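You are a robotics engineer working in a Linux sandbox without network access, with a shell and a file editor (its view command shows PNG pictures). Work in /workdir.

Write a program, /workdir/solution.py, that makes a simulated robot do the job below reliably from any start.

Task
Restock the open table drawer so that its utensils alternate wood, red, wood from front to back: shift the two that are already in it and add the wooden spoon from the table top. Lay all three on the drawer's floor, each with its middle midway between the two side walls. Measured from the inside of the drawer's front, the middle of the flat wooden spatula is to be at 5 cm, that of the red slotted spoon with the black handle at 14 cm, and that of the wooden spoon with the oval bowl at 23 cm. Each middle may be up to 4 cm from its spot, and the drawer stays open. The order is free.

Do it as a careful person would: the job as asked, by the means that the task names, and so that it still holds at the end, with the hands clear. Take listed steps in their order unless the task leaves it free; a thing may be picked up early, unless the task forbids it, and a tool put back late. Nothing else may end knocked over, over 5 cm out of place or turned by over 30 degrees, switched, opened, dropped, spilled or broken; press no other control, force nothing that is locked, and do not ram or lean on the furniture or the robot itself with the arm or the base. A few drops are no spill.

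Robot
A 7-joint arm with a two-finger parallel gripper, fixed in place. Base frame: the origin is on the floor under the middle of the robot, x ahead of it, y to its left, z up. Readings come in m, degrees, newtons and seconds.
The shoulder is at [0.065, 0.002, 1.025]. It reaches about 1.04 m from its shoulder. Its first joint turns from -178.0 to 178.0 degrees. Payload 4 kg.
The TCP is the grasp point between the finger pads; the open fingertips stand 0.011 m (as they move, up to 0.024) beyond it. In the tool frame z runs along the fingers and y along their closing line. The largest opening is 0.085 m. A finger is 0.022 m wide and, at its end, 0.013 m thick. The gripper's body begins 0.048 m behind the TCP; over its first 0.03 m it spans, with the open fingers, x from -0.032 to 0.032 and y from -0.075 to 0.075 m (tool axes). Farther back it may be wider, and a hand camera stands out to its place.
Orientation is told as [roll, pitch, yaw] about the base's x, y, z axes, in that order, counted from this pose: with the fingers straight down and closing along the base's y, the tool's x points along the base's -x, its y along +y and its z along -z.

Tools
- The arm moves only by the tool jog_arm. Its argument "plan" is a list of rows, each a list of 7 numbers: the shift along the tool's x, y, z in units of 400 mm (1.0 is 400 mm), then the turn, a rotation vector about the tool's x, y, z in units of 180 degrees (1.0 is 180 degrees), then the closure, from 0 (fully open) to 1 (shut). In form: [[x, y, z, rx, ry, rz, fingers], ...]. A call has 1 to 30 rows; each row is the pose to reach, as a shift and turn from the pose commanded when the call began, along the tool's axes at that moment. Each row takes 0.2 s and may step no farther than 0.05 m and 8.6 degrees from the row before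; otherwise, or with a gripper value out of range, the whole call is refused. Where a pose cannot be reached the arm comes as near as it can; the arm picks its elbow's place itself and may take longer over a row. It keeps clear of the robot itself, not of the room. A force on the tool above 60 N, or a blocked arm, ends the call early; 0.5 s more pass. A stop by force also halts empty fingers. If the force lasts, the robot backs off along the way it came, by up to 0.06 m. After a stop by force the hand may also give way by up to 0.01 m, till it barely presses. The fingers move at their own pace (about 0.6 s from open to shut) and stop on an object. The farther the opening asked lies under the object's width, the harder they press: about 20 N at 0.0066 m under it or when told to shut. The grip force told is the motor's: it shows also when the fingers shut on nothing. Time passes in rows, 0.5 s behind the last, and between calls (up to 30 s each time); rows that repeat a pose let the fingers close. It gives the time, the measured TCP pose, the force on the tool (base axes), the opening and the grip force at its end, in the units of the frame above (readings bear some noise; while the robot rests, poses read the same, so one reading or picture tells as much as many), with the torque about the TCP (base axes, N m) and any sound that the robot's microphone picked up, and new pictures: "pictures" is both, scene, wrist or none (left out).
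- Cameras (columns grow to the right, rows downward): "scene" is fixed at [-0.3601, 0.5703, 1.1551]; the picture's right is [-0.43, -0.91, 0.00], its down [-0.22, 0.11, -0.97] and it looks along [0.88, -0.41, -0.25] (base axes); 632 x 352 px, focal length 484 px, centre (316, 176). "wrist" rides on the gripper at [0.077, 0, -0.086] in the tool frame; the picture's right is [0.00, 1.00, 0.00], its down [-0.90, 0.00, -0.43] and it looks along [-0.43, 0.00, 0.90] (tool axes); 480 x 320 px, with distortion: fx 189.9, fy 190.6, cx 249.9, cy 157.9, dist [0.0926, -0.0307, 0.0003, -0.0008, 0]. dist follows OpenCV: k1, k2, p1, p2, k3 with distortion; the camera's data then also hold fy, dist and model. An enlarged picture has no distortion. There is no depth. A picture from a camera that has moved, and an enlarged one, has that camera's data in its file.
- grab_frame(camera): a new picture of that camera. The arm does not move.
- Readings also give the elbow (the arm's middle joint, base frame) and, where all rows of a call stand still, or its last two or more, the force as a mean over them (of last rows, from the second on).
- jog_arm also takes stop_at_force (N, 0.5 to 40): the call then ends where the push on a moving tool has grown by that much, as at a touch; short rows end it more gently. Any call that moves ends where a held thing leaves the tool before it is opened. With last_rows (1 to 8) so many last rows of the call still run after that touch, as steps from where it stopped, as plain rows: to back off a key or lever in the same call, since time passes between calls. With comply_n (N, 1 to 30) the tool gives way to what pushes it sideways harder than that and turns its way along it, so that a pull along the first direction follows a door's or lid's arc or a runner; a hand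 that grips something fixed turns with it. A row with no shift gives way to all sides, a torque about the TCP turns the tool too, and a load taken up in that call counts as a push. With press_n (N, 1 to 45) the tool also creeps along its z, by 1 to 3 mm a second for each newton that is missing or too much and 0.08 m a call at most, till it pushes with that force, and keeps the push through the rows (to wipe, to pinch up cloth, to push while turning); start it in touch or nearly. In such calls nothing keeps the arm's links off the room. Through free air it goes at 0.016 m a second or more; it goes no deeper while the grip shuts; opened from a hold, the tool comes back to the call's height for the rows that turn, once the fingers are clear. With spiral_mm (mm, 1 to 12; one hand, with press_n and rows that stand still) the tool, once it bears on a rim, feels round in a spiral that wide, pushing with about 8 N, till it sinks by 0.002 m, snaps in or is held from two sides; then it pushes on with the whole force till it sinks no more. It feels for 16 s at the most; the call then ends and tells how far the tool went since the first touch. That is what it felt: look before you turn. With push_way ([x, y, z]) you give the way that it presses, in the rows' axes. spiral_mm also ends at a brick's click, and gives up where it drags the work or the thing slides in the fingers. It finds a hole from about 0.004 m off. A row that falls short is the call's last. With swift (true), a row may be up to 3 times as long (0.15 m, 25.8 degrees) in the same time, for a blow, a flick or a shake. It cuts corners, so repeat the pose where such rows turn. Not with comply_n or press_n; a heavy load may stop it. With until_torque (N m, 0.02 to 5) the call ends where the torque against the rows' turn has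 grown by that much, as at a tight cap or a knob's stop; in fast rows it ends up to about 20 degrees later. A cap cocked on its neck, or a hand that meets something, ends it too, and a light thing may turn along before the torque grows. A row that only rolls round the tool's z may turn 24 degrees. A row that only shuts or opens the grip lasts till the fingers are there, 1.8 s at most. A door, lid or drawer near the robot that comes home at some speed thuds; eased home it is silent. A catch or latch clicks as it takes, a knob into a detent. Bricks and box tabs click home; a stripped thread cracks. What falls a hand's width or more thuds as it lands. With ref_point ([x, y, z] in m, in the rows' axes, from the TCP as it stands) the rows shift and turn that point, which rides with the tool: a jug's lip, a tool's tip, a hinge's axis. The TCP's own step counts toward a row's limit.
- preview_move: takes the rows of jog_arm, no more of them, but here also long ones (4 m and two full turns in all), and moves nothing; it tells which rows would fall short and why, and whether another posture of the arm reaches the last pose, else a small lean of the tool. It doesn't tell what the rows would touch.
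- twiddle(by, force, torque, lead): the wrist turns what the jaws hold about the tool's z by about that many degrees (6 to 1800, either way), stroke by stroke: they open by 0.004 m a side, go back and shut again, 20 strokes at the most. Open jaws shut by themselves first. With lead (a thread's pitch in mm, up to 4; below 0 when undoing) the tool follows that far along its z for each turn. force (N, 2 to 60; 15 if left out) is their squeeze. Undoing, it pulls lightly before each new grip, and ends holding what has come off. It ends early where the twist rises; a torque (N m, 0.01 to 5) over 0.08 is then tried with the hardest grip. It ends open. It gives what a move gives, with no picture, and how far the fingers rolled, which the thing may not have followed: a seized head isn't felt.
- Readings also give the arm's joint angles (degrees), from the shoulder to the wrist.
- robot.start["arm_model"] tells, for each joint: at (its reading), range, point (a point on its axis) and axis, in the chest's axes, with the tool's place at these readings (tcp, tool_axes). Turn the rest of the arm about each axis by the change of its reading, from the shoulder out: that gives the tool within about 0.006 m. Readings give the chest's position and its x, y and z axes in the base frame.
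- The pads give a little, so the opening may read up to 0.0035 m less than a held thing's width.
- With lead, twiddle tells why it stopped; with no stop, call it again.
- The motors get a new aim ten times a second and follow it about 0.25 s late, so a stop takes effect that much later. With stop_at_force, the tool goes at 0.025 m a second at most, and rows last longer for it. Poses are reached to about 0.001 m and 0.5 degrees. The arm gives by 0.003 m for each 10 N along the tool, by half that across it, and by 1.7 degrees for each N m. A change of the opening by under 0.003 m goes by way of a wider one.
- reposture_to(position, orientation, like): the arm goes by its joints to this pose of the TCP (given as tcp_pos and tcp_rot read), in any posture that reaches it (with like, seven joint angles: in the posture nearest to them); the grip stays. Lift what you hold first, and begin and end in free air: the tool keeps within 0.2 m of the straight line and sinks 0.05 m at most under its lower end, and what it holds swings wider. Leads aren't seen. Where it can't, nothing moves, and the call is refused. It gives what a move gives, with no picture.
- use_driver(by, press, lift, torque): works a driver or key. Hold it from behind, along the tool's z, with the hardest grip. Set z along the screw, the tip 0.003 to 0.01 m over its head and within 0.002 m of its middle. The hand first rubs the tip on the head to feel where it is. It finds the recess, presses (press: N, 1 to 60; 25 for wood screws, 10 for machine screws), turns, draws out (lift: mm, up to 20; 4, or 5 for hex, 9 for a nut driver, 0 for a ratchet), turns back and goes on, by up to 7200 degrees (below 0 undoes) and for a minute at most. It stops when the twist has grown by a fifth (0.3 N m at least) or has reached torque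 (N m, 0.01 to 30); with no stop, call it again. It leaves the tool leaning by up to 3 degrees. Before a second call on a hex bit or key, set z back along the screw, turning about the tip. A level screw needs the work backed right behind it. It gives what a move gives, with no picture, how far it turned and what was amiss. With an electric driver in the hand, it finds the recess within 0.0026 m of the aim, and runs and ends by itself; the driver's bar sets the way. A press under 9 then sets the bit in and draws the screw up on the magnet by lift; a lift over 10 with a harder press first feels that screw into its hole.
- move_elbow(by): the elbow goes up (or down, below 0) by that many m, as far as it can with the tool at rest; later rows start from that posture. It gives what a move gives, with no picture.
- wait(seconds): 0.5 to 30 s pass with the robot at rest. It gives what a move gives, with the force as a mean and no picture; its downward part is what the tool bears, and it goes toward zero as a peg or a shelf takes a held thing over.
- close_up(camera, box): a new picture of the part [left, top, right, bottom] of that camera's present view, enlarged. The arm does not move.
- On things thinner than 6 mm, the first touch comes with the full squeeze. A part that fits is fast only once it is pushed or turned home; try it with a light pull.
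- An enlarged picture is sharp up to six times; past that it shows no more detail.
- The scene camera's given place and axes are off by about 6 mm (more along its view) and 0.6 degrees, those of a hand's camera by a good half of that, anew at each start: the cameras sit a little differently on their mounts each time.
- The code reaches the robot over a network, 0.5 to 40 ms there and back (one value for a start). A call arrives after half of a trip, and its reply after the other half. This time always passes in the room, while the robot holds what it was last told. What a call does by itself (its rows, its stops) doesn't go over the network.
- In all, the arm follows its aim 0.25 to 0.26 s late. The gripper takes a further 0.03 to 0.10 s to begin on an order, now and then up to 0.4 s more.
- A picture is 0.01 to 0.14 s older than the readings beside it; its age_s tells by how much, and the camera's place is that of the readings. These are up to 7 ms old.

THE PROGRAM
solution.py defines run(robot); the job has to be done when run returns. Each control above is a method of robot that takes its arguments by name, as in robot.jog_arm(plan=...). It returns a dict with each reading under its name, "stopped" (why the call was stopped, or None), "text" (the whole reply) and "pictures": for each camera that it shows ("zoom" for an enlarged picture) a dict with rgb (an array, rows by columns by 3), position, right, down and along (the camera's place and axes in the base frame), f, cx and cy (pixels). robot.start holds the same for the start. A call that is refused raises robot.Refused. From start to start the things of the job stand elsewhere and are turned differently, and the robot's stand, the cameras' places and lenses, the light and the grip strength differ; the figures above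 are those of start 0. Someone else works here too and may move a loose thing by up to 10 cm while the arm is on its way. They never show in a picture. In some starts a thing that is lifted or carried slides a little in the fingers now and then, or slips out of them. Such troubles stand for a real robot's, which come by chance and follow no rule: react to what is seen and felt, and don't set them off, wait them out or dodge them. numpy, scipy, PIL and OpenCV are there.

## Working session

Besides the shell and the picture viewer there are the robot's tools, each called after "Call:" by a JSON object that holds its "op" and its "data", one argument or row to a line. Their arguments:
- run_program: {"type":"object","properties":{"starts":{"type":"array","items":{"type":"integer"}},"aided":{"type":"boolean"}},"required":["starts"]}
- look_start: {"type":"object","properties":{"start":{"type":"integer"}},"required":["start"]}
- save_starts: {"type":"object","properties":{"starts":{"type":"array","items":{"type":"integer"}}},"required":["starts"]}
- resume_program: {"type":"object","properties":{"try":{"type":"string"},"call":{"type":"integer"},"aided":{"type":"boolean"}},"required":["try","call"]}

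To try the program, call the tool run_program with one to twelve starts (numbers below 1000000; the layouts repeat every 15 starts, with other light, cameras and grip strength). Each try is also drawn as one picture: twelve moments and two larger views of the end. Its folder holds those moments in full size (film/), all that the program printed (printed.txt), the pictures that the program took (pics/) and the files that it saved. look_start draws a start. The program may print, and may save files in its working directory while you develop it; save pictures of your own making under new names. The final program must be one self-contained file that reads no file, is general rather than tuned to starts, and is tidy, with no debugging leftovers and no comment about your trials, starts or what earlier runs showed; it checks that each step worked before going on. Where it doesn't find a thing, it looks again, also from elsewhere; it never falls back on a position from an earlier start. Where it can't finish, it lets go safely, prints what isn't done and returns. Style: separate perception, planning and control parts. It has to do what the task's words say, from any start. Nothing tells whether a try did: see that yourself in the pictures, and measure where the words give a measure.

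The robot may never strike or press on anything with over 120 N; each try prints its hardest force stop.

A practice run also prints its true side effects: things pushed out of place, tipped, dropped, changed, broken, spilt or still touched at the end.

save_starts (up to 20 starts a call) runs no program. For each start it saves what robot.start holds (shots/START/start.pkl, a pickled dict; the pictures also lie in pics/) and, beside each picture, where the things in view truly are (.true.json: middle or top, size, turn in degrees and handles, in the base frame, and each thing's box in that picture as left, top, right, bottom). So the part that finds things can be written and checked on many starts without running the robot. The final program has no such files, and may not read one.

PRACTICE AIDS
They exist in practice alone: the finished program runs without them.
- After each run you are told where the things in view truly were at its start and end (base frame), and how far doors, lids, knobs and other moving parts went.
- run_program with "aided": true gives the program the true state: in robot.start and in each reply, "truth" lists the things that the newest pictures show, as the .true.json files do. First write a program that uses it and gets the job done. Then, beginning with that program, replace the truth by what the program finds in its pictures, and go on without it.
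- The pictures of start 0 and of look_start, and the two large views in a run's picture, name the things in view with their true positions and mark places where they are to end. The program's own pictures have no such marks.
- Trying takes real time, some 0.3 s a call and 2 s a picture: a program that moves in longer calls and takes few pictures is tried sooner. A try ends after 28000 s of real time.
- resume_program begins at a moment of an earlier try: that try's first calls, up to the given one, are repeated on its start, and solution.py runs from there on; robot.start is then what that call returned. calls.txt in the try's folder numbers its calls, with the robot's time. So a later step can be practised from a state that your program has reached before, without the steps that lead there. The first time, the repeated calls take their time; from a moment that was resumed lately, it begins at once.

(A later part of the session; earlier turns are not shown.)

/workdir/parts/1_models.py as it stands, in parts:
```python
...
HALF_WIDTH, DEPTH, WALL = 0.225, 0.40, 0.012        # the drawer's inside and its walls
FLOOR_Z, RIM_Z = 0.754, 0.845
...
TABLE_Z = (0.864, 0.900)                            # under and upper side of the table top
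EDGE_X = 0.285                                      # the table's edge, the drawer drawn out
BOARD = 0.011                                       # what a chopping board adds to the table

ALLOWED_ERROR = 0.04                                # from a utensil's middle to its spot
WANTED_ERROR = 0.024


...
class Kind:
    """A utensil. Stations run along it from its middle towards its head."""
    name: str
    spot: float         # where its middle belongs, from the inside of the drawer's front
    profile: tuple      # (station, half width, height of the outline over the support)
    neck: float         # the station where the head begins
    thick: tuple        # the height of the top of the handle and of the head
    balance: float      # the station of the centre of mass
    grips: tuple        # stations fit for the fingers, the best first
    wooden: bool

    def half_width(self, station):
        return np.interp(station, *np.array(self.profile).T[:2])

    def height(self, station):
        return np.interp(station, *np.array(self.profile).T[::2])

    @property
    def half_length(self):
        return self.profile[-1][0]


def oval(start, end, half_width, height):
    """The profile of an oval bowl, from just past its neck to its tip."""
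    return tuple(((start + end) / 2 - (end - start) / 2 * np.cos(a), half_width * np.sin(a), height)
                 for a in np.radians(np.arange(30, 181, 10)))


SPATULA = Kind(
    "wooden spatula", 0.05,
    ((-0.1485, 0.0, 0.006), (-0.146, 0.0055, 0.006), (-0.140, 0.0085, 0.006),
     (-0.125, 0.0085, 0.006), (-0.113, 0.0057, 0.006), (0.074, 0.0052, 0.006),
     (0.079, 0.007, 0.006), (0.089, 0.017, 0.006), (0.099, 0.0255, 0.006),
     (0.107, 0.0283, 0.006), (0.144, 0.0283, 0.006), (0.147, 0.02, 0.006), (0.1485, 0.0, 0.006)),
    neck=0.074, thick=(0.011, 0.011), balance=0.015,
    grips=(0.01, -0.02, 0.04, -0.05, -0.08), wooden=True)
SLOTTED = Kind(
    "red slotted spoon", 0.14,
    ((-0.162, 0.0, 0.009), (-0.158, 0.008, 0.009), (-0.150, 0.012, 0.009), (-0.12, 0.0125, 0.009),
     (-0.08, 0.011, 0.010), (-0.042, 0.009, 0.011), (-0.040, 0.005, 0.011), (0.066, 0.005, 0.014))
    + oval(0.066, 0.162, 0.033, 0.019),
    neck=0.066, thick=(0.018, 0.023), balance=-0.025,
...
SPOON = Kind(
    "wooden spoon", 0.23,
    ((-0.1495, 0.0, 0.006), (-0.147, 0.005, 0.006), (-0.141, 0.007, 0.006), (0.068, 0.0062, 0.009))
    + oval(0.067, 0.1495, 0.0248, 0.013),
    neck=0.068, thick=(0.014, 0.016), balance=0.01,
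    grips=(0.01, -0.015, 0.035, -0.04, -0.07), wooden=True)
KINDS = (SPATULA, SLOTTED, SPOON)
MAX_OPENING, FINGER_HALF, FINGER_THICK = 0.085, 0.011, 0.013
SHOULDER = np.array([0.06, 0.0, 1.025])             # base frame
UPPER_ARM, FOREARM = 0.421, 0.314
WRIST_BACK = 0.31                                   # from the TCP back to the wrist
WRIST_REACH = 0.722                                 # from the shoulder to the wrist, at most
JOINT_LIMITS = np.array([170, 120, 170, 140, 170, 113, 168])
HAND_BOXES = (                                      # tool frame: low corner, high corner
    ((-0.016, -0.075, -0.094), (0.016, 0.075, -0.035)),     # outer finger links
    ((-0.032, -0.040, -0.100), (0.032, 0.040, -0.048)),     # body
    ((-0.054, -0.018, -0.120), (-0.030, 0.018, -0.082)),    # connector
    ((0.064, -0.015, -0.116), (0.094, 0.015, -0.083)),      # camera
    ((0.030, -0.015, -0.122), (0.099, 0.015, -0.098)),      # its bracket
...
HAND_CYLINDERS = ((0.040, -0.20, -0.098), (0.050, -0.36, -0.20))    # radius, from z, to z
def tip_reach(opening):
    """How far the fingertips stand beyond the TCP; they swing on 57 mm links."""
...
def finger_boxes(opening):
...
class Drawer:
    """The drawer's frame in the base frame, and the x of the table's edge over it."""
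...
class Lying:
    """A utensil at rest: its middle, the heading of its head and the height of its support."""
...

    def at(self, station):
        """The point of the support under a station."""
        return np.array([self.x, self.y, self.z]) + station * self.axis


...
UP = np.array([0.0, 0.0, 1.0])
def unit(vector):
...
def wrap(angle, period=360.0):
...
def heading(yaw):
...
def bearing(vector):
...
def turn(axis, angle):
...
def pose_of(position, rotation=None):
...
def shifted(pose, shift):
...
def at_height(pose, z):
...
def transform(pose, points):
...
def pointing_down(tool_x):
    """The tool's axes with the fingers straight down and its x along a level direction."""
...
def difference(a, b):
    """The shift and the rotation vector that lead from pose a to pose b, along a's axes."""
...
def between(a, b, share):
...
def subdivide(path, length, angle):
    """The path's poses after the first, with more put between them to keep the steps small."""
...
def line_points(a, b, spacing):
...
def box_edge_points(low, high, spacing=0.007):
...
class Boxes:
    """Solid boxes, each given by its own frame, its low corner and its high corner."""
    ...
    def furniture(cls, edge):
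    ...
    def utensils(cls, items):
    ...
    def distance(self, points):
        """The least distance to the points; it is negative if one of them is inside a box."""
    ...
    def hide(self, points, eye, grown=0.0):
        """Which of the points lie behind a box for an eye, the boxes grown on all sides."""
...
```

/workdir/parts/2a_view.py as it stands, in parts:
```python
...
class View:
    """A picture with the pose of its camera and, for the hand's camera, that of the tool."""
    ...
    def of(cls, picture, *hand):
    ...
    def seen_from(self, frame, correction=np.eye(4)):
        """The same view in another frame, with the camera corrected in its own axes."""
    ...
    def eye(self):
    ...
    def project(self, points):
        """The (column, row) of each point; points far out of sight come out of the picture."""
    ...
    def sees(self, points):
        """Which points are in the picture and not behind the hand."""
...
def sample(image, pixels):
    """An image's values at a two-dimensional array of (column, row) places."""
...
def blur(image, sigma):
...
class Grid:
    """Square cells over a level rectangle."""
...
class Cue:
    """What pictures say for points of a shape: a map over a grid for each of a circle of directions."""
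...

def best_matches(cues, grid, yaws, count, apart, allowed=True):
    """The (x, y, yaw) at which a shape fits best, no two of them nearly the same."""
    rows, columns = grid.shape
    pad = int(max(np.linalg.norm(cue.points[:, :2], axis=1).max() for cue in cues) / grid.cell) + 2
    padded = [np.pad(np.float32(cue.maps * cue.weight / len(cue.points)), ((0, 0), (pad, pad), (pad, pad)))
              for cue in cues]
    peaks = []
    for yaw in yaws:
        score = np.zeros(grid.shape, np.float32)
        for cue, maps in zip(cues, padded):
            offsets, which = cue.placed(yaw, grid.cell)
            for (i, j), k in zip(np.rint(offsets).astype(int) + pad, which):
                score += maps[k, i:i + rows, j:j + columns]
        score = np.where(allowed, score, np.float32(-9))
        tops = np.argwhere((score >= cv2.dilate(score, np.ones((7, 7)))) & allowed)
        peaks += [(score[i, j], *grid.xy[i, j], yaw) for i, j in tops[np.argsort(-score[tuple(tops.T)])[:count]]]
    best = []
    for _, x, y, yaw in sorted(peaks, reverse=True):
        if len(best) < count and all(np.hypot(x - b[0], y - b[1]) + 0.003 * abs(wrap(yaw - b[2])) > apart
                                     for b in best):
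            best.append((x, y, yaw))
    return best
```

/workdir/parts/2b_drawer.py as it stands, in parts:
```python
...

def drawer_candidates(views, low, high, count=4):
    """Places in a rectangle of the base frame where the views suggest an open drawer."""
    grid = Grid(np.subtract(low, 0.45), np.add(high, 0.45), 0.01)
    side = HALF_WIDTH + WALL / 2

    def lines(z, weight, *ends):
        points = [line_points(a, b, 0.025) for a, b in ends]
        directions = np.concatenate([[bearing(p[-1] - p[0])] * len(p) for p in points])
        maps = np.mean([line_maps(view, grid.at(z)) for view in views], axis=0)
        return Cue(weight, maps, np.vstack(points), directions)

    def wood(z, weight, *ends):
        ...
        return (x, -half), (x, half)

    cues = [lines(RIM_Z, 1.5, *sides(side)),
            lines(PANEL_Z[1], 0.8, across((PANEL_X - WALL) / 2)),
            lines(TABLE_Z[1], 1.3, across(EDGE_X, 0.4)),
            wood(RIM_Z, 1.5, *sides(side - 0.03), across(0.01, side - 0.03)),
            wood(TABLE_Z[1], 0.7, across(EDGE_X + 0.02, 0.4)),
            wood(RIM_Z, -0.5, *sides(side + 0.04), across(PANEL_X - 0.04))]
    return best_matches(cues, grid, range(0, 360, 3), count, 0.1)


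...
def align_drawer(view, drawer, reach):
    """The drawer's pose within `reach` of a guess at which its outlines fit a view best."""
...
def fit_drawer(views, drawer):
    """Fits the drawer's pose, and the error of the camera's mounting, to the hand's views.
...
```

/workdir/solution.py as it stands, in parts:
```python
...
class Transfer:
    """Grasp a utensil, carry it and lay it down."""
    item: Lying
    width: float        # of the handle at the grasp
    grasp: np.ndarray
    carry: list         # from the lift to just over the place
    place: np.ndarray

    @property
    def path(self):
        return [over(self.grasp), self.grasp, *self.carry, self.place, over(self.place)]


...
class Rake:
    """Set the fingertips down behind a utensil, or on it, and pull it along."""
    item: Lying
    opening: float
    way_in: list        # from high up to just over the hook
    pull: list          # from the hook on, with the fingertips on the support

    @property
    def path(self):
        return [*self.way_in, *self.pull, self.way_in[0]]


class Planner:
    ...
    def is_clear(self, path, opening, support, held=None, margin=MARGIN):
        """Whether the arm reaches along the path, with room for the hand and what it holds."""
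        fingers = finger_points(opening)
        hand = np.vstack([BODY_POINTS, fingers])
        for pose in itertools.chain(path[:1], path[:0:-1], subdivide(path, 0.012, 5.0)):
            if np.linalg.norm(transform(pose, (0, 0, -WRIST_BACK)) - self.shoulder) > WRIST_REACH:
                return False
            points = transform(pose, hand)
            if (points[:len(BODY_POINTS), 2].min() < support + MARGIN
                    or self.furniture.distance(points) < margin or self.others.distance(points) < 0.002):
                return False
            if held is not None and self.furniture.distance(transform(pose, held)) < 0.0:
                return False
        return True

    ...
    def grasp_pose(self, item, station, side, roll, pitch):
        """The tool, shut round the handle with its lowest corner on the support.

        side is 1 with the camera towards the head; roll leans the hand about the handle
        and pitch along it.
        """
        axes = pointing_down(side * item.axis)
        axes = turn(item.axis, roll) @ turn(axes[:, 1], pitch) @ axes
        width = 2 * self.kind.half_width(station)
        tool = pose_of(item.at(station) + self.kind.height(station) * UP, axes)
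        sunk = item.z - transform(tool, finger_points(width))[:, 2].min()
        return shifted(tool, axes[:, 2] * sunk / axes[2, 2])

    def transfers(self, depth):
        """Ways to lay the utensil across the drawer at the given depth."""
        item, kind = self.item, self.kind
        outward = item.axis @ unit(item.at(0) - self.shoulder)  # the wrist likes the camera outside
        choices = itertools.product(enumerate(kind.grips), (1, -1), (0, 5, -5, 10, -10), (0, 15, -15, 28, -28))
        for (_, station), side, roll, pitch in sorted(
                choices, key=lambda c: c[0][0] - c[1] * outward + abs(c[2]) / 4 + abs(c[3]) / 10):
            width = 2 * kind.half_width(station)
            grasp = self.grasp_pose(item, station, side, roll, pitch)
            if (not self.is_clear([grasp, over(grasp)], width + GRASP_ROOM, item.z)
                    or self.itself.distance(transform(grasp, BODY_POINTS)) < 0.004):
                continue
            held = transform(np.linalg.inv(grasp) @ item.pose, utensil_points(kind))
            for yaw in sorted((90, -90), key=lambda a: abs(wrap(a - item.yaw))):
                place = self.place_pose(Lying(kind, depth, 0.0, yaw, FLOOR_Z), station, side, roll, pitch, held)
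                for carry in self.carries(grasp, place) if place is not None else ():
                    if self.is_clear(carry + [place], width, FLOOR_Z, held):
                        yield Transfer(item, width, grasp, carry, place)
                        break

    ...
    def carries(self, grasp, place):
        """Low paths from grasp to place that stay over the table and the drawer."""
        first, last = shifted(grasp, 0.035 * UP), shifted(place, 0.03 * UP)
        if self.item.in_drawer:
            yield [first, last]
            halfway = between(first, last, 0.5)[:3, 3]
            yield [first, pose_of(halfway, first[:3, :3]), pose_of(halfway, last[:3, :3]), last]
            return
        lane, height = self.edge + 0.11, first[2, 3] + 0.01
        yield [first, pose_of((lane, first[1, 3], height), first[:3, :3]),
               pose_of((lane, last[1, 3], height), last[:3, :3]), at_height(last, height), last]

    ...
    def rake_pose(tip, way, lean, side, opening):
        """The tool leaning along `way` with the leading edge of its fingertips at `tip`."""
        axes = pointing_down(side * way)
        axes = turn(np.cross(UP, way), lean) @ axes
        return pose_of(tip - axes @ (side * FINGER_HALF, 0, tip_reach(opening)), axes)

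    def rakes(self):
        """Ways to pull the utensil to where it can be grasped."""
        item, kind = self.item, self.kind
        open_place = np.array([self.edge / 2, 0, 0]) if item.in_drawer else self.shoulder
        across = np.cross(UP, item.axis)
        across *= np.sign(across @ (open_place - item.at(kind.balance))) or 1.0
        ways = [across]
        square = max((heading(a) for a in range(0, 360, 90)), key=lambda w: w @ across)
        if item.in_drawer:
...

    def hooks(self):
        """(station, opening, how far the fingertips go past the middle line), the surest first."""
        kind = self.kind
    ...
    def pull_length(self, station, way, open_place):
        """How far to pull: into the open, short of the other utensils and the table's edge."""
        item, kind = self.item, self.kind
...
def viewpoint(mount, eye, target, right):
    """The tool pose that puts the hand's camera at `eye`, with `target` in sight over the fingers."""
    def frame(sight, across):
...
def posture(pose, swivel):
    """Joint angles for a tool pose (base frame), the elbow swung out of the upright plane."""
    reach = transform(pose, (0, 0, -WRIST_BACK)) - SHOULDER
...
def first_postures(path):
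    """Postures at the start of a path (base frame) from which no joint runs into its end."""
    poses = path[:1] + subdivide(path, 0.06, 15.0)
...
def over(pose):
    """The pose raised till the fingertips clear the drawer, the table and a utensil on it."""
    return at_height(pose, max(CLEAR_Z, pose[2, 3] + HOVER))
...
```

```bash
cd /workdir && cat > parts/2c_utensils.py <<'E'


# ======================================================================================
# Perception: the utensils
# ======================================================================================

BLACK_END = -0.041      # the station at which the slotted spoon's black handle ends
PALE_WOOD = 0.7         # log(red / blue) of a wooden utensil: between a white board's and the table's
CLEAR_ENOUGH = 0.42     # the least clearness at which a sighting counts


@dataclass
class Sighting:
    item: Lying
    score: float        # 1 for a whole outline that is as clear as can be
    seen: float         # the share of the outline that was in sight

    @property
    def clearness(self):
        return self.score / max(self.seen, 0.4)


def outline(kind):
    """Evenly spaced points counterclockwise round a utensil, and the outline's direction there."""
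    half = np.array(kind.profile)[:, :2]
    ring = np.vstack([half * (1, -1), half[-2::-1]])
    length = np.append(0, np.cumsum(np.linalg.norm(np.diff(ring, axis=0), axis=1)))

    def at(distances):
        return np.column_stack([np.interp(distances % length[-1], length, part) for part in ring.T])

    distances = np.arange(0, length[-1], 0.006)
    return at(distances), np.array([bearing(step) for step in at(distances + 0.002) - at(distances - 0.002)])


class Layer:
    """A view laid out on a level grid, with the maps that tell utensils from what they lie on."""

    DIRECTIONS = np.arange(24) * 2 * np.pi / 24

    def __init__(self, view, grid, z, edge):
        points = grid.at(z)
        self.seen = view.sees(points) & ~Boxes.furniture(edge).hide(points, view.eye, 0.002)
        self.in_drawer = z < RIM_Z
        self.shades = np.log(sample(blur(view.colours, 0.6), view.project(points)) + 6)
        red, green, blue = np.moveaxis(self.shades, -1, 0)
        self.bright, self.vivid = red, red - blue
        self.ruddy = red - 1.5 * green + 0.5 * blue     # shadows hardly show in this mix
        self.red = np.clip((self.over_usual(self.ruddy) - 0.25) / 0.1, -1, 1) * self.seen
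        self.black = np.clip((-self.over_usual(self.bright + self.vivid) - 0.8) / 0.25, -1, 1) * self.seen

    def usual(self, image):
        return np.median(image[..., self.seen]) if self.seen.any() else 0.0

    def over_usual(self, image):
        return image - self.usual(image)

    def slopes(self, image, sigma):
        """For each direction, the image's slope across it to the left, and along it."""
        dx, dy = np.gradient(blur(image, sigma), axis=(0, 1))
        cos, sin = (np.float32(f(self.DIRECTIONS)).reshape(-1, *[1] * image.ndim) for f in (np.cos, np.sin))
        return dy * cos - dx * sin, dx * cos + dy * sin

    def edges(self):
        """How clearly an edge runs in each direction."""
        across, along = ((slope ** 2).mean(axis=-1) for slope in self.slopes(self.shades, 0.5))
        return np.maximum((across - 3 * along) / (across + along + 0.025 ** 2), 0) * self.seen

    def steps(self, image, sigma, least):
        """How clearly the image is higher on the left of each direction than on its right."""
        across, _ = self.slopes(image, sigma)
        return np.tanh(across / max(5 * self.usual(np.abs(across)), least)) * self.seen

    def outline_maps(self, kind):
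        if not kind.wooden:
            return (self.edges() + self.steps(np.maximum(self.red, self.black), 1.0, 0.3)) / 2
        if not self.in_drawer:
            return (self.edges() + self.steps(-np.abs(self.vivid - PALE_WOOD), 0.7, 0.04)) / 2
        maps = self.edges() + self.steps(self.ruddy, 1.0, 0.004) + self.steps(self.bright, 0.5, 0.04)
        return maps / 3 * (cv2.dilate(self.red, np.ones((5, 5))) < 0)


class Finder:
    """Finds one kind of utensil on a support, from views that are in the drawer's frame."""

    def __init__(self, kind, views, grid, support, edge):
        self.kind, self.grid, self.support = kind, grid, support
        self.cues, self.sights = [], []
        points, directions = outline(kind)
        for part in (points[:, 0] > kind.neck, points[:, 0] <= kind.neck):      # the head, the handle
            layers = [Layer(view, grid, support + kind.height(points[part, 0]).mean(), edge) for view in views]
            maps = self.merged(layers, lambda layer: layer.outline_maps(kind))
            self.cues.append(Cue(0.5, maps, points[part], directions[part]))
            self.sights.append(Cue(0.5, self.merged(layers, lambda layer: [layer.seen]), points[part]))
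        if support < RIM_Z:
            self.cues += self.colour_cues(self.merged(layers, lambda layer: [layer.red]),
                                          self.merged(layers, lambda layer: [layer.black]))

    @staticmethod
    def merged(layers, maps_of):
        """The mean of the maps of those layers that show a place."""
        count = np.sum([layer.seen for layer in layers], axis=0)
        return np.float32(np.sum([maps_of(layer) for layer in layers], axis=0) / np.maximum(count, 1))

    def colour_cues(self, red, black):
        """Penalties for the wrong colour along the utensil's middle line."""
        line = line_points((0.01 - self.kind.half_length, 0), (self.kind.half_length - 0.01, 0), 0.015)
        if self.kind.wooden:
            return [Cue(-0.5, np.maximum(np.maximum(red, black), 0), line)]
        return [Cue(0.25, np.minimum(black, 0), line[line[:, 0] < BLACK_END]),
                Cue(0.25, np.minimum(red, 0), line[line[:, 0] > BLACK_END])]

    def sighting(self, x, y, yaw):
        score, seen = (sum(cue.score(self.grid, x, y, yaw) for cue in cues) for cues in (self.cues, self.sights))
        return Sighting(Lying(self.kind, x, y, wrap(yaw), self.support), score, seen)

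    def refined(self, place):
        simplex = place + np.diag([0.002, 0.002, 1.0, 0.0])[:, :3]
        return minimize(lambda p: -self.sighting(*p).score, place, method="Nelder-Mead",
                        options=dict(initial_simplex=simplex, xatol=0.01, fatol=0.001)).x

    def find(self, yaw_step):
        """The sightings that are clear enough, the best first."""
        places = best_matches(self.cues, self.grid, range(0, 360, yaw_step), count=3, apart=0.03)
        sightings = [self.sighting(*self.refined(place)) for place in places]
        return sorted((s for s in sightings if s.clearness > CLEAR_ENOUGH), key=lambda s: -s.score)


def coincide(a, b):
    """Whether two utensils are placed on one and the same handle."""
    boxes = Boxes.utensils([b])
    return np.mean([boxes.distance(a.at(station)[None]) < 0.004 for station in np.linspace(-0.14, 0.14, 15)]) > 0.4


def find_in_drawer(views, edge):
    """The sighting of each kind that views show in the drawer; no two claim the same thing."""
    grid = Grid((0.0, -HALF_WIDTH), (DEPTH, HALF_WIDTH), 0.002)
    options = [[None, *Finder(kind, views, grid, FLOOR_Z, edge).find(2)] for kind in KINDS]
    choices = ([s for s in choice if s] for choice in itertools.product(*options))
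    best = max((choice for choice in choices
                if not any(coincide(a.item, b.item) for a, b in itertools.combinations(choice, 2))),
               key=lambda choice: sum(s.score - 0.3 * s.seen for s in choice))
    return {s.item.kind: s for s in best}


def find_on_table(kind, view, middle, half_span, edge):
    """The best sighting on a stretch of the table, or None."""
    grid = Grid((edge - 0.1, middle - half_span), (edge + 0.55, middle + half_span), 0.003)
    return next(iter(Finder(kind, [view], grid, TABLE_Z[1] + BOARD, edge).find(3)), None)


def is_still_there(item, view, edge):
    """Whether a view from close by shows a utensil where it is thought to lie."""
    finder = Finder(item.kind, [view], Grid(item.at(0) - 0.2, item.at(0) + 0.2, 0.002), item.z, edge)

    def clearness(across, spin, along=0.0):
        x, y, _ = transform(item.pose, (0, across, 0)) + along * heading(item.yaw + spin)
        return finder.sighting(x, y, item.yaw + spin).clearness

    line = max(itertools.product(np.arange(-0.008, 0.0081, 0.001), range(-3, 4)), key=lambda p: clearness(*p))
    here, slid = (max(clearness(*line, sign * along) for along in shifts for sign in (-1, 1))
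                  for shifts in (np.arange(0, 0.01, 0.002), np.arange(0.03, 0.11, 0.004)))
    return here > max(0.35, slid - 0.05)
E
python3 - <<'E'
s=open('/workdir/parts/2a_view.py').read()
s=s.replace("def best_matches(cues, grid, yaws, count, apart, allowed=True):","def best_matches(cues, grid, yaws, count, apart):")
s=s.replace("        score = np.where(allowed, score, np.float32(-9))\n","")
s=s.replace("np.argwhere((score >= cv2.dilate(score, np.ones((7, 7)))) & allowed)","np.argwhere(score >= cv2.dilate(score, np.ones((7, 7))))")
open('/workdir/parts/2a_view.py','w').write(s)
s=open('/workdir/parts/2b_drawer.py').read()
s=s.replace('''def drawer_candidates(views, low, high, count=4):
    """Places in a rectangle of the base frame where the views suggest an open drawer."""
    grid = Grid(np.subtract(low, 0.45), np.add(high, 0.45), 0.01)
''','''def guess_drawers(views):
    """Where views (base frame) suggest an open drawer round the robot, the likeliest first."""
    grid = Grid((-1.2, -1.2), (1.2, 1.2), 0.01)
''')
s=s.replace('''    return best_matches(cues, grid, range(0, 360, 3), count, 0.1)
''','''    return [Drawer(pose_of((x, y, 0), turn(UP, yaw)), EDGE_X)
            for x, y, yaw in best_matches(cues, grid, range(0, 360, 3), count=8, apart=0.1)]
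''')
open('/workdir/parts/2b_drawer.py','w').write(s)

m=open('/workdir/parts/1_models.py').read()
m=m.replace("ALLOWED_ERROR = 0.04                                # from a utensil's middle to its spot\nWANTED_ERROR = 0.024\n","ALLOWED_ERROR = 0.04                                # from a utensil's middle to its spot\n")
m=m.replace('''    def at(self, station):
        """The point of the support under a station."""
        return np.array([self.x, self.y, self.z]) + station * self.axis
''','''    @property
    def skew(self):
        """Its angle to a line straight across the drawer."""
        return abs(wrap(self.yaw - 90, 180))

    @property
    def footprint(self):
        """Points round it, just over its support."""
        return transform(self.pose, self.kind.rim * (1, 1, 0) + 0.002 * UP)

    def at(self, station):
        """The point of the support under a station."""
        return np.array([self.x, self.y, self.z]) + station * self.axis

    def is_like(self, other):
        """Whether the other is the same utensil in the same place, as far as pictures can tell."""
        return (self.kind is other.kind and np.linalg.norm(self.at(0) - other.at(0)) < 0.005
                and abs(wrap(self.yaw - other.yaw)) < 3)
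''')
m=m.replace('''        return self.profile[-1][0]
''','''        return self.profile[-1][0]

    @functools.cached_property
    def rim(self):
        """Points round it, in its own frame."""
        stations = np.linspace(-self.half_length, self.half_length, 61)
        return np.vstack([np.column_stack([stations, side * self.half_width(stations), self.height(stations)])
                          for side in (-1, 1)])
''')
open('/workdir/parts/1_models.py','w').write(m)
E
cat > parts/3_planning.py <<'E'


# ======================================================================================
# Planning
# ======================================================================================

CLEAR_Z = 0.955         # with the TCP this high the fingertips clear the drawer and the table
FREE_Z = 1.06           # and from here up the arm may swing as it likes
MARGIN = 0.006          # kept between the hand and the furniture
HOVER = 0.05            # the hand stops this far over a grasp for a last look
GRASP_ROOM = 0.028      # the fingers open this much wider than a handle to grasp it
RELEASE_ROOM = 0.012    # and this much to let it go


@functools.cache
def finger_points(opening):
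    return np.vstack([box_edge_points(*box) for box in finger_boxes(opening)])


def body_points():
    points = [box_edge_points(*box) for box in HAND_BOXES]
    for (radius, back, front), angle in itertools.product(HAND_CYLINDERS, range(0, 360, 30)):
        points.append(line_points(radius * heading(angle) + back * UP,
                                  radius * heading(angle) + front * UP, 0.015))
    return np.vstack(points)


BODY_POINTS = body_points()


def over(pose):
    """The pose raised till the fingertips clear the drawer, the table and a utensil on it."""
    return at_height(pose, max(CLEAR_Z, pose[2, 3] + HOVER))


@dataclass
class Transfer:
    """Grasp a utensil, carry it and lay it down."""
    item: Lying
    width: float        # of the handle at the grasp
    contact: np.ndarray     # the tool at the grasp
    carry: list         # from the lift to just over the place
    place: np.ndarray

    @property
    def path(self):
        return [over(self.contact), self.contact, *self.carry, self.place, over(self.place)]


@dataclass
class Rake:
    """Set the fingertips down behind a utensil, or on it, and pull it along."""
    item: Lying
    opening: float
    way: np.ndarray     # the direction of the pull
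    way_in: list        # from high up, against the pull, to just over the hook
    pull: list          # from the hook on, with the fingertips on the support

    @property
    def contact(self):
        return self.pull[0]

    @property
    def path(self):
        return [*self.way_in, *self.pull, self.way_in[0]]

    def way_out(self, pose):
        """From anywhere on the rake, back up along the way in."""
        ahead = [p for p in self.way_in[:0:-1] if (p[:3, 3] - pose[:3, 3]) @ self.way > 0.01]
        if not ahead:
            return [self.way_in[0]]
        return [at_height(pose, max(pose[2, 3], ahead[0][2, 3])), *ahead, self.way_in[0]]


class Planner:
    """Proposes moves for one utensil that keep clear of the furniture and of the others."""

    def __init__(self, drawer, item, others):
        self.item, self.kind, self.edge = item, item.kind, drawer.edge
        self.shoulder = transform(np.linalg.inv(drawer.pose), SHOULDER)
        self.furniture = Boxes.furniture(drawer.edge)
        self.others = Boxes.utensils(others)
        self.itself = Boxes.utensils([item])

    def moves(self, depth):
        """Moves, the best first, that bring the utensil to a depth in the drawer or on its way there."""
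        if self.has_room(depth):
            yield from itertools.islice(self.transfers(depth), 8)
            yield from itertools.islice(self.rakes(), 20)

    def is_clear(self, path, opening, support, held=None, margin=MARGIN):
        """Whether the arm reaches along the path, with room for the hand and what it holds."""
        hand = np.vstack([BODY_POINTS, finger_points(opening)])
        for pose in itertools.chain(path[:1], path[:0:-1], subdivide(path, 0.012, 5.0)):
            if not within_reach(pose, self.shoulder):
                return False
            points = transform(pose, hand)
            if (points[:len(BODY_POINTS), 2].min() < support + MARGIN
                    or self.furniture.distance(points) < margin or self.others.distance(points) < 0.002):
                return False
            if held is not None and self.furniture.distance(transform(pose, held)) < 0.0:
                return False
        return True

    # ---- carrying ----

    def grasp_pose(self, item, station, side, roll, pitch):
        """The tool, shut round the handle with its lowest corner on the support.

        side is 1 with the camera towards the head; roll leans the hand about the handle
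        and pitch along it.
        """
        axes = pointing_down(side * item.axis)
        axes = turn(item.axis, roll) @ turn(axes[:, 1], pitch) @ axes
        width = 2 * self.kind.half_width(station)
        tool = pose_of(item.at(station) + self.kind.height(station) * UP, axes)
        sunk = item.z - transform(tool, finger_points(width))[:, 2].min()
        return shifted(tool, axes[:, 2] * sunk / axes[2, 2])

    def held_points(self, grasp):
        """The utensil's rim in the frame of a tool that has grasped it."""
        return transform(np.linalg.inv(grasp) @ self.item.pose, self.kind.rim)

    def place_pose(self, depth, yaw, station, side, roll, pitch):
        """The tool at the release, or None. Near a wall it leans away and stays a little short."""
        opening = 2 * self.kind.half_width(station) + RELEASE_ROOM
        held = self.held_points(self.grasp_pose(self.item, station, side, roll, pitch))
        goals = {miss: Lying(self.kind, depth + miss, 0.0, yaw, FLOOR_Z) for miss in np.arange(-0.016, 0.017, 0.004)}
        free = [miss for miss, goal in goals.items() if self.others.distance(goal.footprint) > 0.004]
        leans = [lean for lean in range(-20, 21, 5) if abs(lean - roll) <= 20]
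        for miss, lean in sorted(itertools.product(free, leans), key=lambda c: abs(c[0]) / 0.004 + abs(c[1]) / 6):
            place = self.grasp_pose(goals[miss], station, side, lean, pitch)
            lowest = min(transform(place, finger_points(opening))[:, 2].min() - 0.001,
                         transform(place, held)[:, 2].min() - 0.004)
            place = shifted(place, (FLOOR_Z - lowest) * UP)
            if self.is_clear([place, over(place)], opening, FLOOR_Z):
                return place
        return None

    def has_room(self, depth):
        """Whether the hand could lay the utensil down at this depth, once it had it."""
        return any(self.place_pose(depth, yaw, self.kind.grips[0], side, 0, pitch) is not None
                   for pitch, yaw, side in itertools.product((0, 28, -28), (90, -90), (1, -1)))

    def transfers(self, depth):
        """Ways to lay the utensil across the drawer at the given depth."""
        item, kind = self.item, self.kind
        outward = item.axis @ unit(item.at(0) - self.shoulder)  # the wrist likes the camera outside
        choices = itertools.product(enumerate(kind.grips), (1, -1), (0, 5, -5, 10, -10), (0, 15, -15, 28, -28))
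        for (_, station), side, roll, pitch in sorted(
                choices, key=lambda c: c[0][0] - c[1] * outward + abs(c[2]) / 4 + abs(c[3]) / 10):
            width = 2 * kind.half_width(station)
            grasp = self.grasp_pose(item, station, side, roll, pitch)
            if (not self.is_clear([grasp, over(grasp)], width + GRASP_ROOM, item.z)
                    or self.itself.distance(transform(grasp, BODY_POINTS)) < 0.004):
                continue
            for yaw in sorted((90, -90), key=lambda a: abs(wrap(a - item.yaw))):
                place = self.place_pose(depth, yaw, station, side, roll, pitch)
                for carry in self.carries(grasp, place) if place is not None else ():
                    if self.is_clear(carry + [place], width, FLOOR_Z, self.held_points(grasp)):
                        yield Transfer(item, width, grasp, carry, place)
                        break

    def carries(self, grasp, place):
        """Low paths from grasp to place that stay over the table and the drawer."""
        first, last = shifted(grasp, 0.035 * UP), shifted(place, 0.03 * UP)
        if not self.item.in_drawer:
            lane, height = self.edge + 0.11, max(first[2, 3] + 0.01, CLEAR_Z + 0.02)
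            yield [at_height(first, height), pose_of((lane, first[1, 3], height), first[:3, :3]),
                   pose_of((lane, last[1, 3], height), last[:3, :3]), at_height(last, height), last]
            return
        yield [first, last]
        for turning_place in (between(first, last, 0.5)[:3, 3], (0.17, 0.0, first[2, 3])):
            yield [first, pose_of(turning_place, first[:3, :3]), pose_of(turning_place, last[:3, :3]), last]

    # ---- raking ----

    @staticmethod
    def rake_pose(tip, way, lean, side, opening):
        """The tool leaning along `way` with the leading edge of its fingertips at `tip`."""
        axes = turn(np.cross(UP, way), lean) @ pointing_down(side * way)
        return pose_of(tip - axes @ (side * FINGER_HALF, 0, tip_reach(opening)), axes)

    def rakes(self):
        """Ways to pull the utensil to where it can be grasped."""
        item = self.item
        open_place = np.array([self.edge / 2, 0, 0]) if item.in_drawer else self.shoulder
        across = np.cross(UP, item.axis)
        across *= np.sign(across @ (open_place - item.at(self.kind.balance))) or 1.0
        square = max((heading(a) for a in range(0, 360, 90)), key=lambda way: way @ across)
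        ways = [square, across] if item.in_drawer else [across]
        for (station, opening, beyond), way in itertools.product(self.hooks(), ways):
            length = self.pull_length(station, way, open_place)
            if length:
                yield from self.rakes_from(station, opening, beyond, way, length)

    def hooks(self):
        """(station, opening, how far the fingertips go past the middle line), the surest first."""
        kind = self.kind
        stations = sorted(np.arange(-0.135, kind.neck - 0.015, 0.02), key=lambda s: abs(s - kind.balance))
        yield kind.balance, 0.055, kind.half_width(kind.balance - 0.04) + 0.016
        for room in (0.016, 0.008):
            yield from ((station, 0.0, kind.half_width(station) + room) for station in stations)
        for beyond in (0.002, -0.008):
            yield (kind.neck + kind.half_length) / 2, 0.0, beyond
            yield from ((station, 0.0, beyond) for station in stations if kind.half_width(station) > -beyond)

    def pull_length(self, station, way, open_place):
        """How far to pull: into the open, short of the other utensils; 0 near the table's edge."""
        item, kind = self.item, self.kind
        wanted = np.clip((open_place - item.at(station)) @ way - 0.025, 0.04, 0.13 if item.in_drawer else 0.09)
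        gain = np.ones(len(kind.rim))
        if abs(station - kind.balance) > 0.02:      # it swings about its far end
            pivot = -np.sign(station - kind.balance) * (kind.half_length - 0.04)
            gain = np.maximum((kind.rim[:, 0] - pivot) / (station - pivot), 0)
        for length in np.arange(wanted, 0.025, -0.01):
            moved = item.footprint + length * gain[:, None] * way
            if self.others.distance(moved) > 0.012 if item.in_drawer else moved[:, 0].min() > self.edge + 0.04:
                return length
        return 0.03 if item.in_drawer else 0.0

    def rakes_from(self, station, opening, beyond, way, length):
        """The leans with which the hand has room for a pull from one hook, the most upright first."""
        item, kind = self.item, self.kind
        slant = abs(way @ item.axis)
        beyond = (beyond + slant * (opening / 2 + FINGER_THICK)) / np.sqrt(1 - slant ** 2)
        hook = item.at(station) - beyond * way
        stroke = (length + max(beyond, 0.0)) * way
        lift = (kind.thick[int(station > kind.neck)] + 0.007) * UP
        on_top = lift * 0.4 * (beyond < kind.half_width(station))

        def is_clear(path):
            return self.is_clear(path, opening, item.z, margin=0.004)

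        leans = [(1, a) for a in (15, 25, 35, 41, 45, 48, 51)] + [(-1, a) for a in (15, 30, 45, 55, 60, 64, 68)]
        for side, lean in leans:
            first = self.rake_pose(hook, way, lean, side, opening)
            if not is_clear([shifted(first, on_top), shifted(first, lift)]):
                continue
            for last_lean in sorted({min(lean, 20), min(lean, 35), lean}):
                pull = [self.rake_pose(hook + share * stroke, way, lean + eased * (last_lean - lean), side, opening)
                        for share, eased in ((0, 0), (0.25, 0.1), (0.5, 0.3), (1, 1))]
                way_in = [over(pull[-1]), *(shifted(pose, lift) for pose in pull[::-1])]
                if is_clear(way_in) and is_clear([shifted(pose, on_top) for pose in pull]):
                    yield Rake(item, opening, way, way_in, pull)
                    break


def moves_for(drawer, items, waiting):
    """Moves for the waiting utensils in turn and then, if spots are taken, for what lies in the way."""
    def planner(item):
        return Planner(drawer, item, [other for other in items if other is not item])

    for item in waiting:
        yield from planner(item).moves(item.kind.spot)
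    for item in waiting:
        spot = Boxes.utensils([Lying(item.kind, item.kind.spot, 0.0, yaw, FLOOR_Z) for yaw in (90, -90)])
        for other in items:
            if other is not item and spot.distance(other.footprint) < 0.025:
                depths = [depth for depth in other.kind.spot + 0.03 * np.array([0, 1, -1, 2, -2, 3, -3, 4, -4, 5, -5])
                          if 0.04 < depth < drawer.edge - 0.04 and abs(depth - item.kind.spot) > 0.08]
                for depth in depths:
                    yield from planner(other).moves(depth)


# ---- the arm as a whole ----

def within_reach(pose, shoulder, spare=0.0):
    return np.linalg.norm(transform(pose, (0, 0, -WRIST_BACK)) - shoulder) < WRIST_REACH - spare


def viewpoint(mount, eye, target, right):
    """The tool pose that puts the hand's camera at `eye`, with `target` in sight over the fingers."""
    def frame(sight, across):
        third = unit(np.cross(sight, across))
        return np.column_stack([sight, np.cross(third, sight), third])

    sight = unit(mount[:3, 2] - 0.17 * mount[:3, 1])
    axes = frame(unit(np.subtract(target, eye)), right) @ frame(sight, mount[:3, 0]).T
    return pose_of(eye - axes @ mount[:3, 3], axes)


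def staging(pose):
    """A pose (base frame) in free air over the given one, drawn in as far as the arm's reach needs."""
    pose = at_height(pose, max(FREE_Z, pose[2, 3]))
    reach = transform(pose, (0, 0, -WRIST_BACK)) - SHOULDER
    excess = np.hypot(*reach[:2]) - np.sqrt(max((WRIST_REACH - 0.03) ** 2 - reach[2] ** 2, 0.01))
    return shifted(pose, -max(excess, 0.0) * heading(bearing(reach)))


def euler_zyz(axes):
    return np.degrees([np.arctan2(axes[1, 2], axes[0, 2]), np.arccos(np.clip(axes[2, 2], -1, 1)),
                       np.arctan2(axes[2, 1], -axes[2, 0])])


def posture(pose, swivel):
    """Joint angles for a tool pose (base frame), the elbow swung out of the upright plane."""
    reach = transform(pose, (0, 0, -WRIST_BACK)) - SHOULDER
    span = np.clip(np.linalg.norm(reach), UPPER_ARM - FOREARM + 0.001, UPPER_ARM + FOREARM - 0.001)
    raised = np.degrees(np.arccos((UPPER_ARM ** 2 + span ** 2 - FOREARM ** 2) / (2 * UPPER_ARM * span)))
    bend = np.degrees(np.arccos((span ** 2 - UPPER_ARM ** 2 - FOREARM ** 2) / (2 * UPPER_ARM * FOREARM)))
    hinge = turn(reach, swivel) @ unit(np.cross(UP, reach))
    along = turn(hinge, -raised) @ unit(reach)
    upper = np.column_stack([np.cross(hinge, along), hinge, along])
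    j1, j2, j3 = euler_zyz(upper)
    if abs(j3) > 90:
        j1, j2, j3 = wrap(j1 + 180), -j2, wrap(j3 + 180)
    j5, j6, j7 = euler_zyz((turn(hinge, bend) @ upper).T @ pose[:3, :3])
    return np.array([j1, j2, -j3, bend, -j5, j6, wrap(180 - j7)])


def first_postures(path):
    """Postures at the start of a path (base frame) from which no joint runs into its end."""
    poses = path[:1] + subdivide(path, 0.06, 15.0)
    for swivel in (0, 15, -15, 30, -30, 45, -45):
        joints = np.unwrap([posture(pose, swivel) for pose in poses], period=360, axis=0)
        if (np.abs(joints[:, 3:]) < JOINT_LIMITS[3:]).all():
            yield joints[0]
E
cat > parts/4_control.py <<'E'


# ======================================================================================
# Control
# ======================================================================================

class Setback(Exception):
    """A step went otherwise than planned; the job looks again and plans anew."""


class Arm:
    """Moves the tool along paths that are given in the base frame."""

    TOOL_AT_REST = np.diag([-1.0, 1.0, -1.0])

    def __init__(self, robot):
        self.robot = robot
        self.reading = robot.start
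        self.opening = MAX_OPENING      # as last asked for

    @property
    def pose(self):
        axes = Rotation.from_euler("xyz", self.reading["tcp_rot"], degrees=True).as_matrix()
        return pose_of(self.reading["tcp_pos"], axes @ self.TOOL_AT_REST)

    @property
    def width(self):
        return self.reading["grip_width"]

    def rows(self, poses):
        closure = float(np.clip(1 - self.opening / MAX_OPENING, 0, 1))
        steps = (difference(self.pose, pose) for pose in poses)
        return [[*map(float, shift / 0.4), *map(float, spin / 180), closure] for shift, spin in steps]

    def can_follow(self, path):
        try:
            return "would fall short" not in self.robot.preview_move(plan=self.rows(path))
        except self.robot.Refused:
            return False

    def follow(self, path, pace=0.02, guard=None):
        """Goes along the path at `pace` metres a row. Returns why it stopped early, or None."""
        poses = subdivide([self.pose, *path], pace, 7.0)
        options = {"stop_at_force": guard} if guard else {}
        for first in range(0, len(poses), 25):
            part = poses[first:first + 25]
            try:
                self.reading = self.robot.jog_arm(plan=self.rows(part + part[-1:]), **options)
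            except self.robot.Refused as refusal:
                return str(refusal)
            if self.reading["stopped"]:
                return self.reading["stopped"]
        return None

    def move(self, path, pace=0.02, guard=None):
        """Goes along the path and checks that the tool has arrived."""
        for _ in range(2):
            stopped = self.follow(path, pace, guard)
            if stopped:
                raise Setback(stopped)
            shift, spin = map(np.linalg.norm, difference(self.pose, path[-1]))
            if (shift < 0.002 and spin < 0.8) or shift > 0.02 or spin > 5:
                break
            path = path[-1:]
        if shift > 0.004 or spin > 2:
            raise Setback("the arm fell short of a pose")

    def set_fingers(self, opening):
        self.opening = opening
        self.reading = self.robot.jog_arm(plan=self.rows([self.pose] * 2))

    def swing(self, pose, like):
        """Goes by the joints through free air. Returns whether the robot found a way."""
        angles = Rotation.from_matrix(pose[:3, :3] @ self.TOOL_AT_REST).as_euler("xyz", degrees=True)
        try:
            self.reading = self.robot.reposture_to(
                position=pose[:3, 3].tolist(), orientation=angles.tolist(), like=like.tolist())
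        except self.robot.Refused:
            return False
        return not self.reading["stopped"]

    def travel(self, path, opening=MAX_OPENING):
        """Goes to a path's first pose in a posture from which the arm can follow all of it.

        Returns False, with the tool still in free air, if there is no such posture.
        """
        if self.pose[2, 3] < FREE_Z - 0.02:
            self.move([staging(self.pose)], guard=20.0)
        path = [staging(path[0]), *path]
        for like in itertools.islice(first_postures(path), 2):
            if self.swing(path[0], like) and self.can_follow(path[1:]):
                if opening != self.opening:
                    self.set_fingers(opening)
                self.move(path[1:2])
                return True
        return False


class Eyes:
    """Takes the hand's camera to where it sees things, and knows where the drawer is."""

    # Looks are (eye, target). The first into the drawer reaches under the table's edge.
    OVER_DRAWER = ((0.10, 0.0, 1.25), (0.15, 0.0, FLOOR_Z))
    INTO_DRAWER = (((0.0, 0.0, 1.23), (0.17, 0.0, FLOOR_Z)), ((-0.12, 0.0, 1.18), (0.25, 0.0, FLOOR_Z)),
                   ((0.15, -0.12, 1.2), (0.15, 0.0, FLOOR_Z)), ((0.08, 0.12, 1.2), (0.15, 0.0, FLOOR_Z)))

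    def __init__(self, robot, arm):
        self.robot, self.arm = robot, arm
        pictures = robot.start["pictures"]
        self.first_views = [View.of(pictures["scene"]), View.of(pictures["wrist"], arm.pose, arm.width)]
        self.mount = np.linalg.inv(arm.pose) @ self.first_views[1].camera
        self.correction = np.eye(4)     # of the hand's camera, in its own axes
        self.drawer = None
        self.last_on_table = None
        self.doubted = None             # a utensil that a look from close by didn't show

    def go(self, drawer, eye, target, crosswise=False):
        """Brings the camera to the eye, or as near as the arm reaches. Returns whether it could.

        The picture's rows run along the drawer's depth if that can be, or else across it.
        """
        into = np.linalg.inv(drawer.pose)
        shoulder, now = transform(into, SHOULDER), (into @ self.arm.pose @ self.mount)[:3, 0]
        rights = sorted(map(heading, range(0, 360, 90)),
                        key=lambda right: ((abs(right[1]) > 0.5) != crosswise, -right @ now))
        for reaches, right in itertools.product(((0, 0.05, 0.1), (0.15, 0.2, 0.3)), rights):
            poses = (viewpoint(self.mount, eye + drawn_in * unit(shoulder - eye), target, right)
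                     for drawn_in in reaches)
            pose = next((pose for pose in poses if within_reach(pose, shoulder, 0.03)), None)
            if pose is not None and self.arm.travel([drawer.pose @ at_height(pose, max(pose[2, 3], FREE_Z))]):
                return True
        return False

    def picture(self):
        """The view of the hand's camera, in the base frame."""
        return View.of(self.robot.grab_frame(camera="wrist")["pictures"]["wrist"], self.arm.pose, self.arm.width)

    def close_up(self, corners):
        """An enlarged view of the region between some points, in the drawer's frame."""
        wide = replace(self.first_views[1], camera=self.arm.pose @ self.mount).seen_from(self.drawer.pose)
        pixels = np.clip(wide.project(np.array(corners)), 0, wide.size)
        reply = self.robot.close_up(camera="wrist", box=[*pixels.min(axis=0).tolist(), *pixels.max(axis=0).tolist()])
        view = View.of(reply["pictures"]["zoom"], self.arm.pose, self.arm.width)
        return view.seen_from(self.drawer.pose, self.correction)

    def find_drawer(self):
        """Visits the likeliest places till the drawer fits two views that are turned to each other."""
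        views, visited = list(self.first_views), []
        for _ in range(8):
            guess = next((guess for guess in guess_drawers(views)
                          if all(np.abs(guess.pose - pose).max() > 0.04 for pose in visited)), None)
            if guess is None:
                break
            visited.append(guess.pose)
            if not self.go(guess, *self.OVER_DRAWER, crosswise=True):
                continue
            views.append(self.picture())
            drawer, _, fit = fit_drawer(views[-1:], align_drawer(views[-1], guess, 0.06))
            if fit > 0.15 and self.go(drawer, *self.INTO_DRAWER[0]):
                views.append(self.picture())
                drawer, correction, fit = fit_drawer(views[-2:], drawer)
                if fit > 0.3:
                    self.drawer, self.correction = drawer, correction
                    return True
        return False

    def drawer_is_open(self):
        """Whether the drawer still stands out as far as it did."""
        view = self.picture()
        drawer = align_drawer(replace(view, camera=view.camera @ self.correction), self.drawer, 0.06)
        return np.linalg.norm(drawer.pose[:3, 3] - self.drawer.pose[:3, 3]) < 0.02

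    def survey(self, expected):
        """The utensils in the drawer. Looks from elsewhere till the expected kinds show well."""
        views, found = [], {}
        for look in self.INTO_DRAWER:
            if self.go(self.drawer, *look):
                views.append(self.close_up([(x, y, FLOOR_Z) for x in (0, DEPTH) for y in (-0.235, 0.235)]))
                found = find_in_drawer(views, self.drawer.edge)
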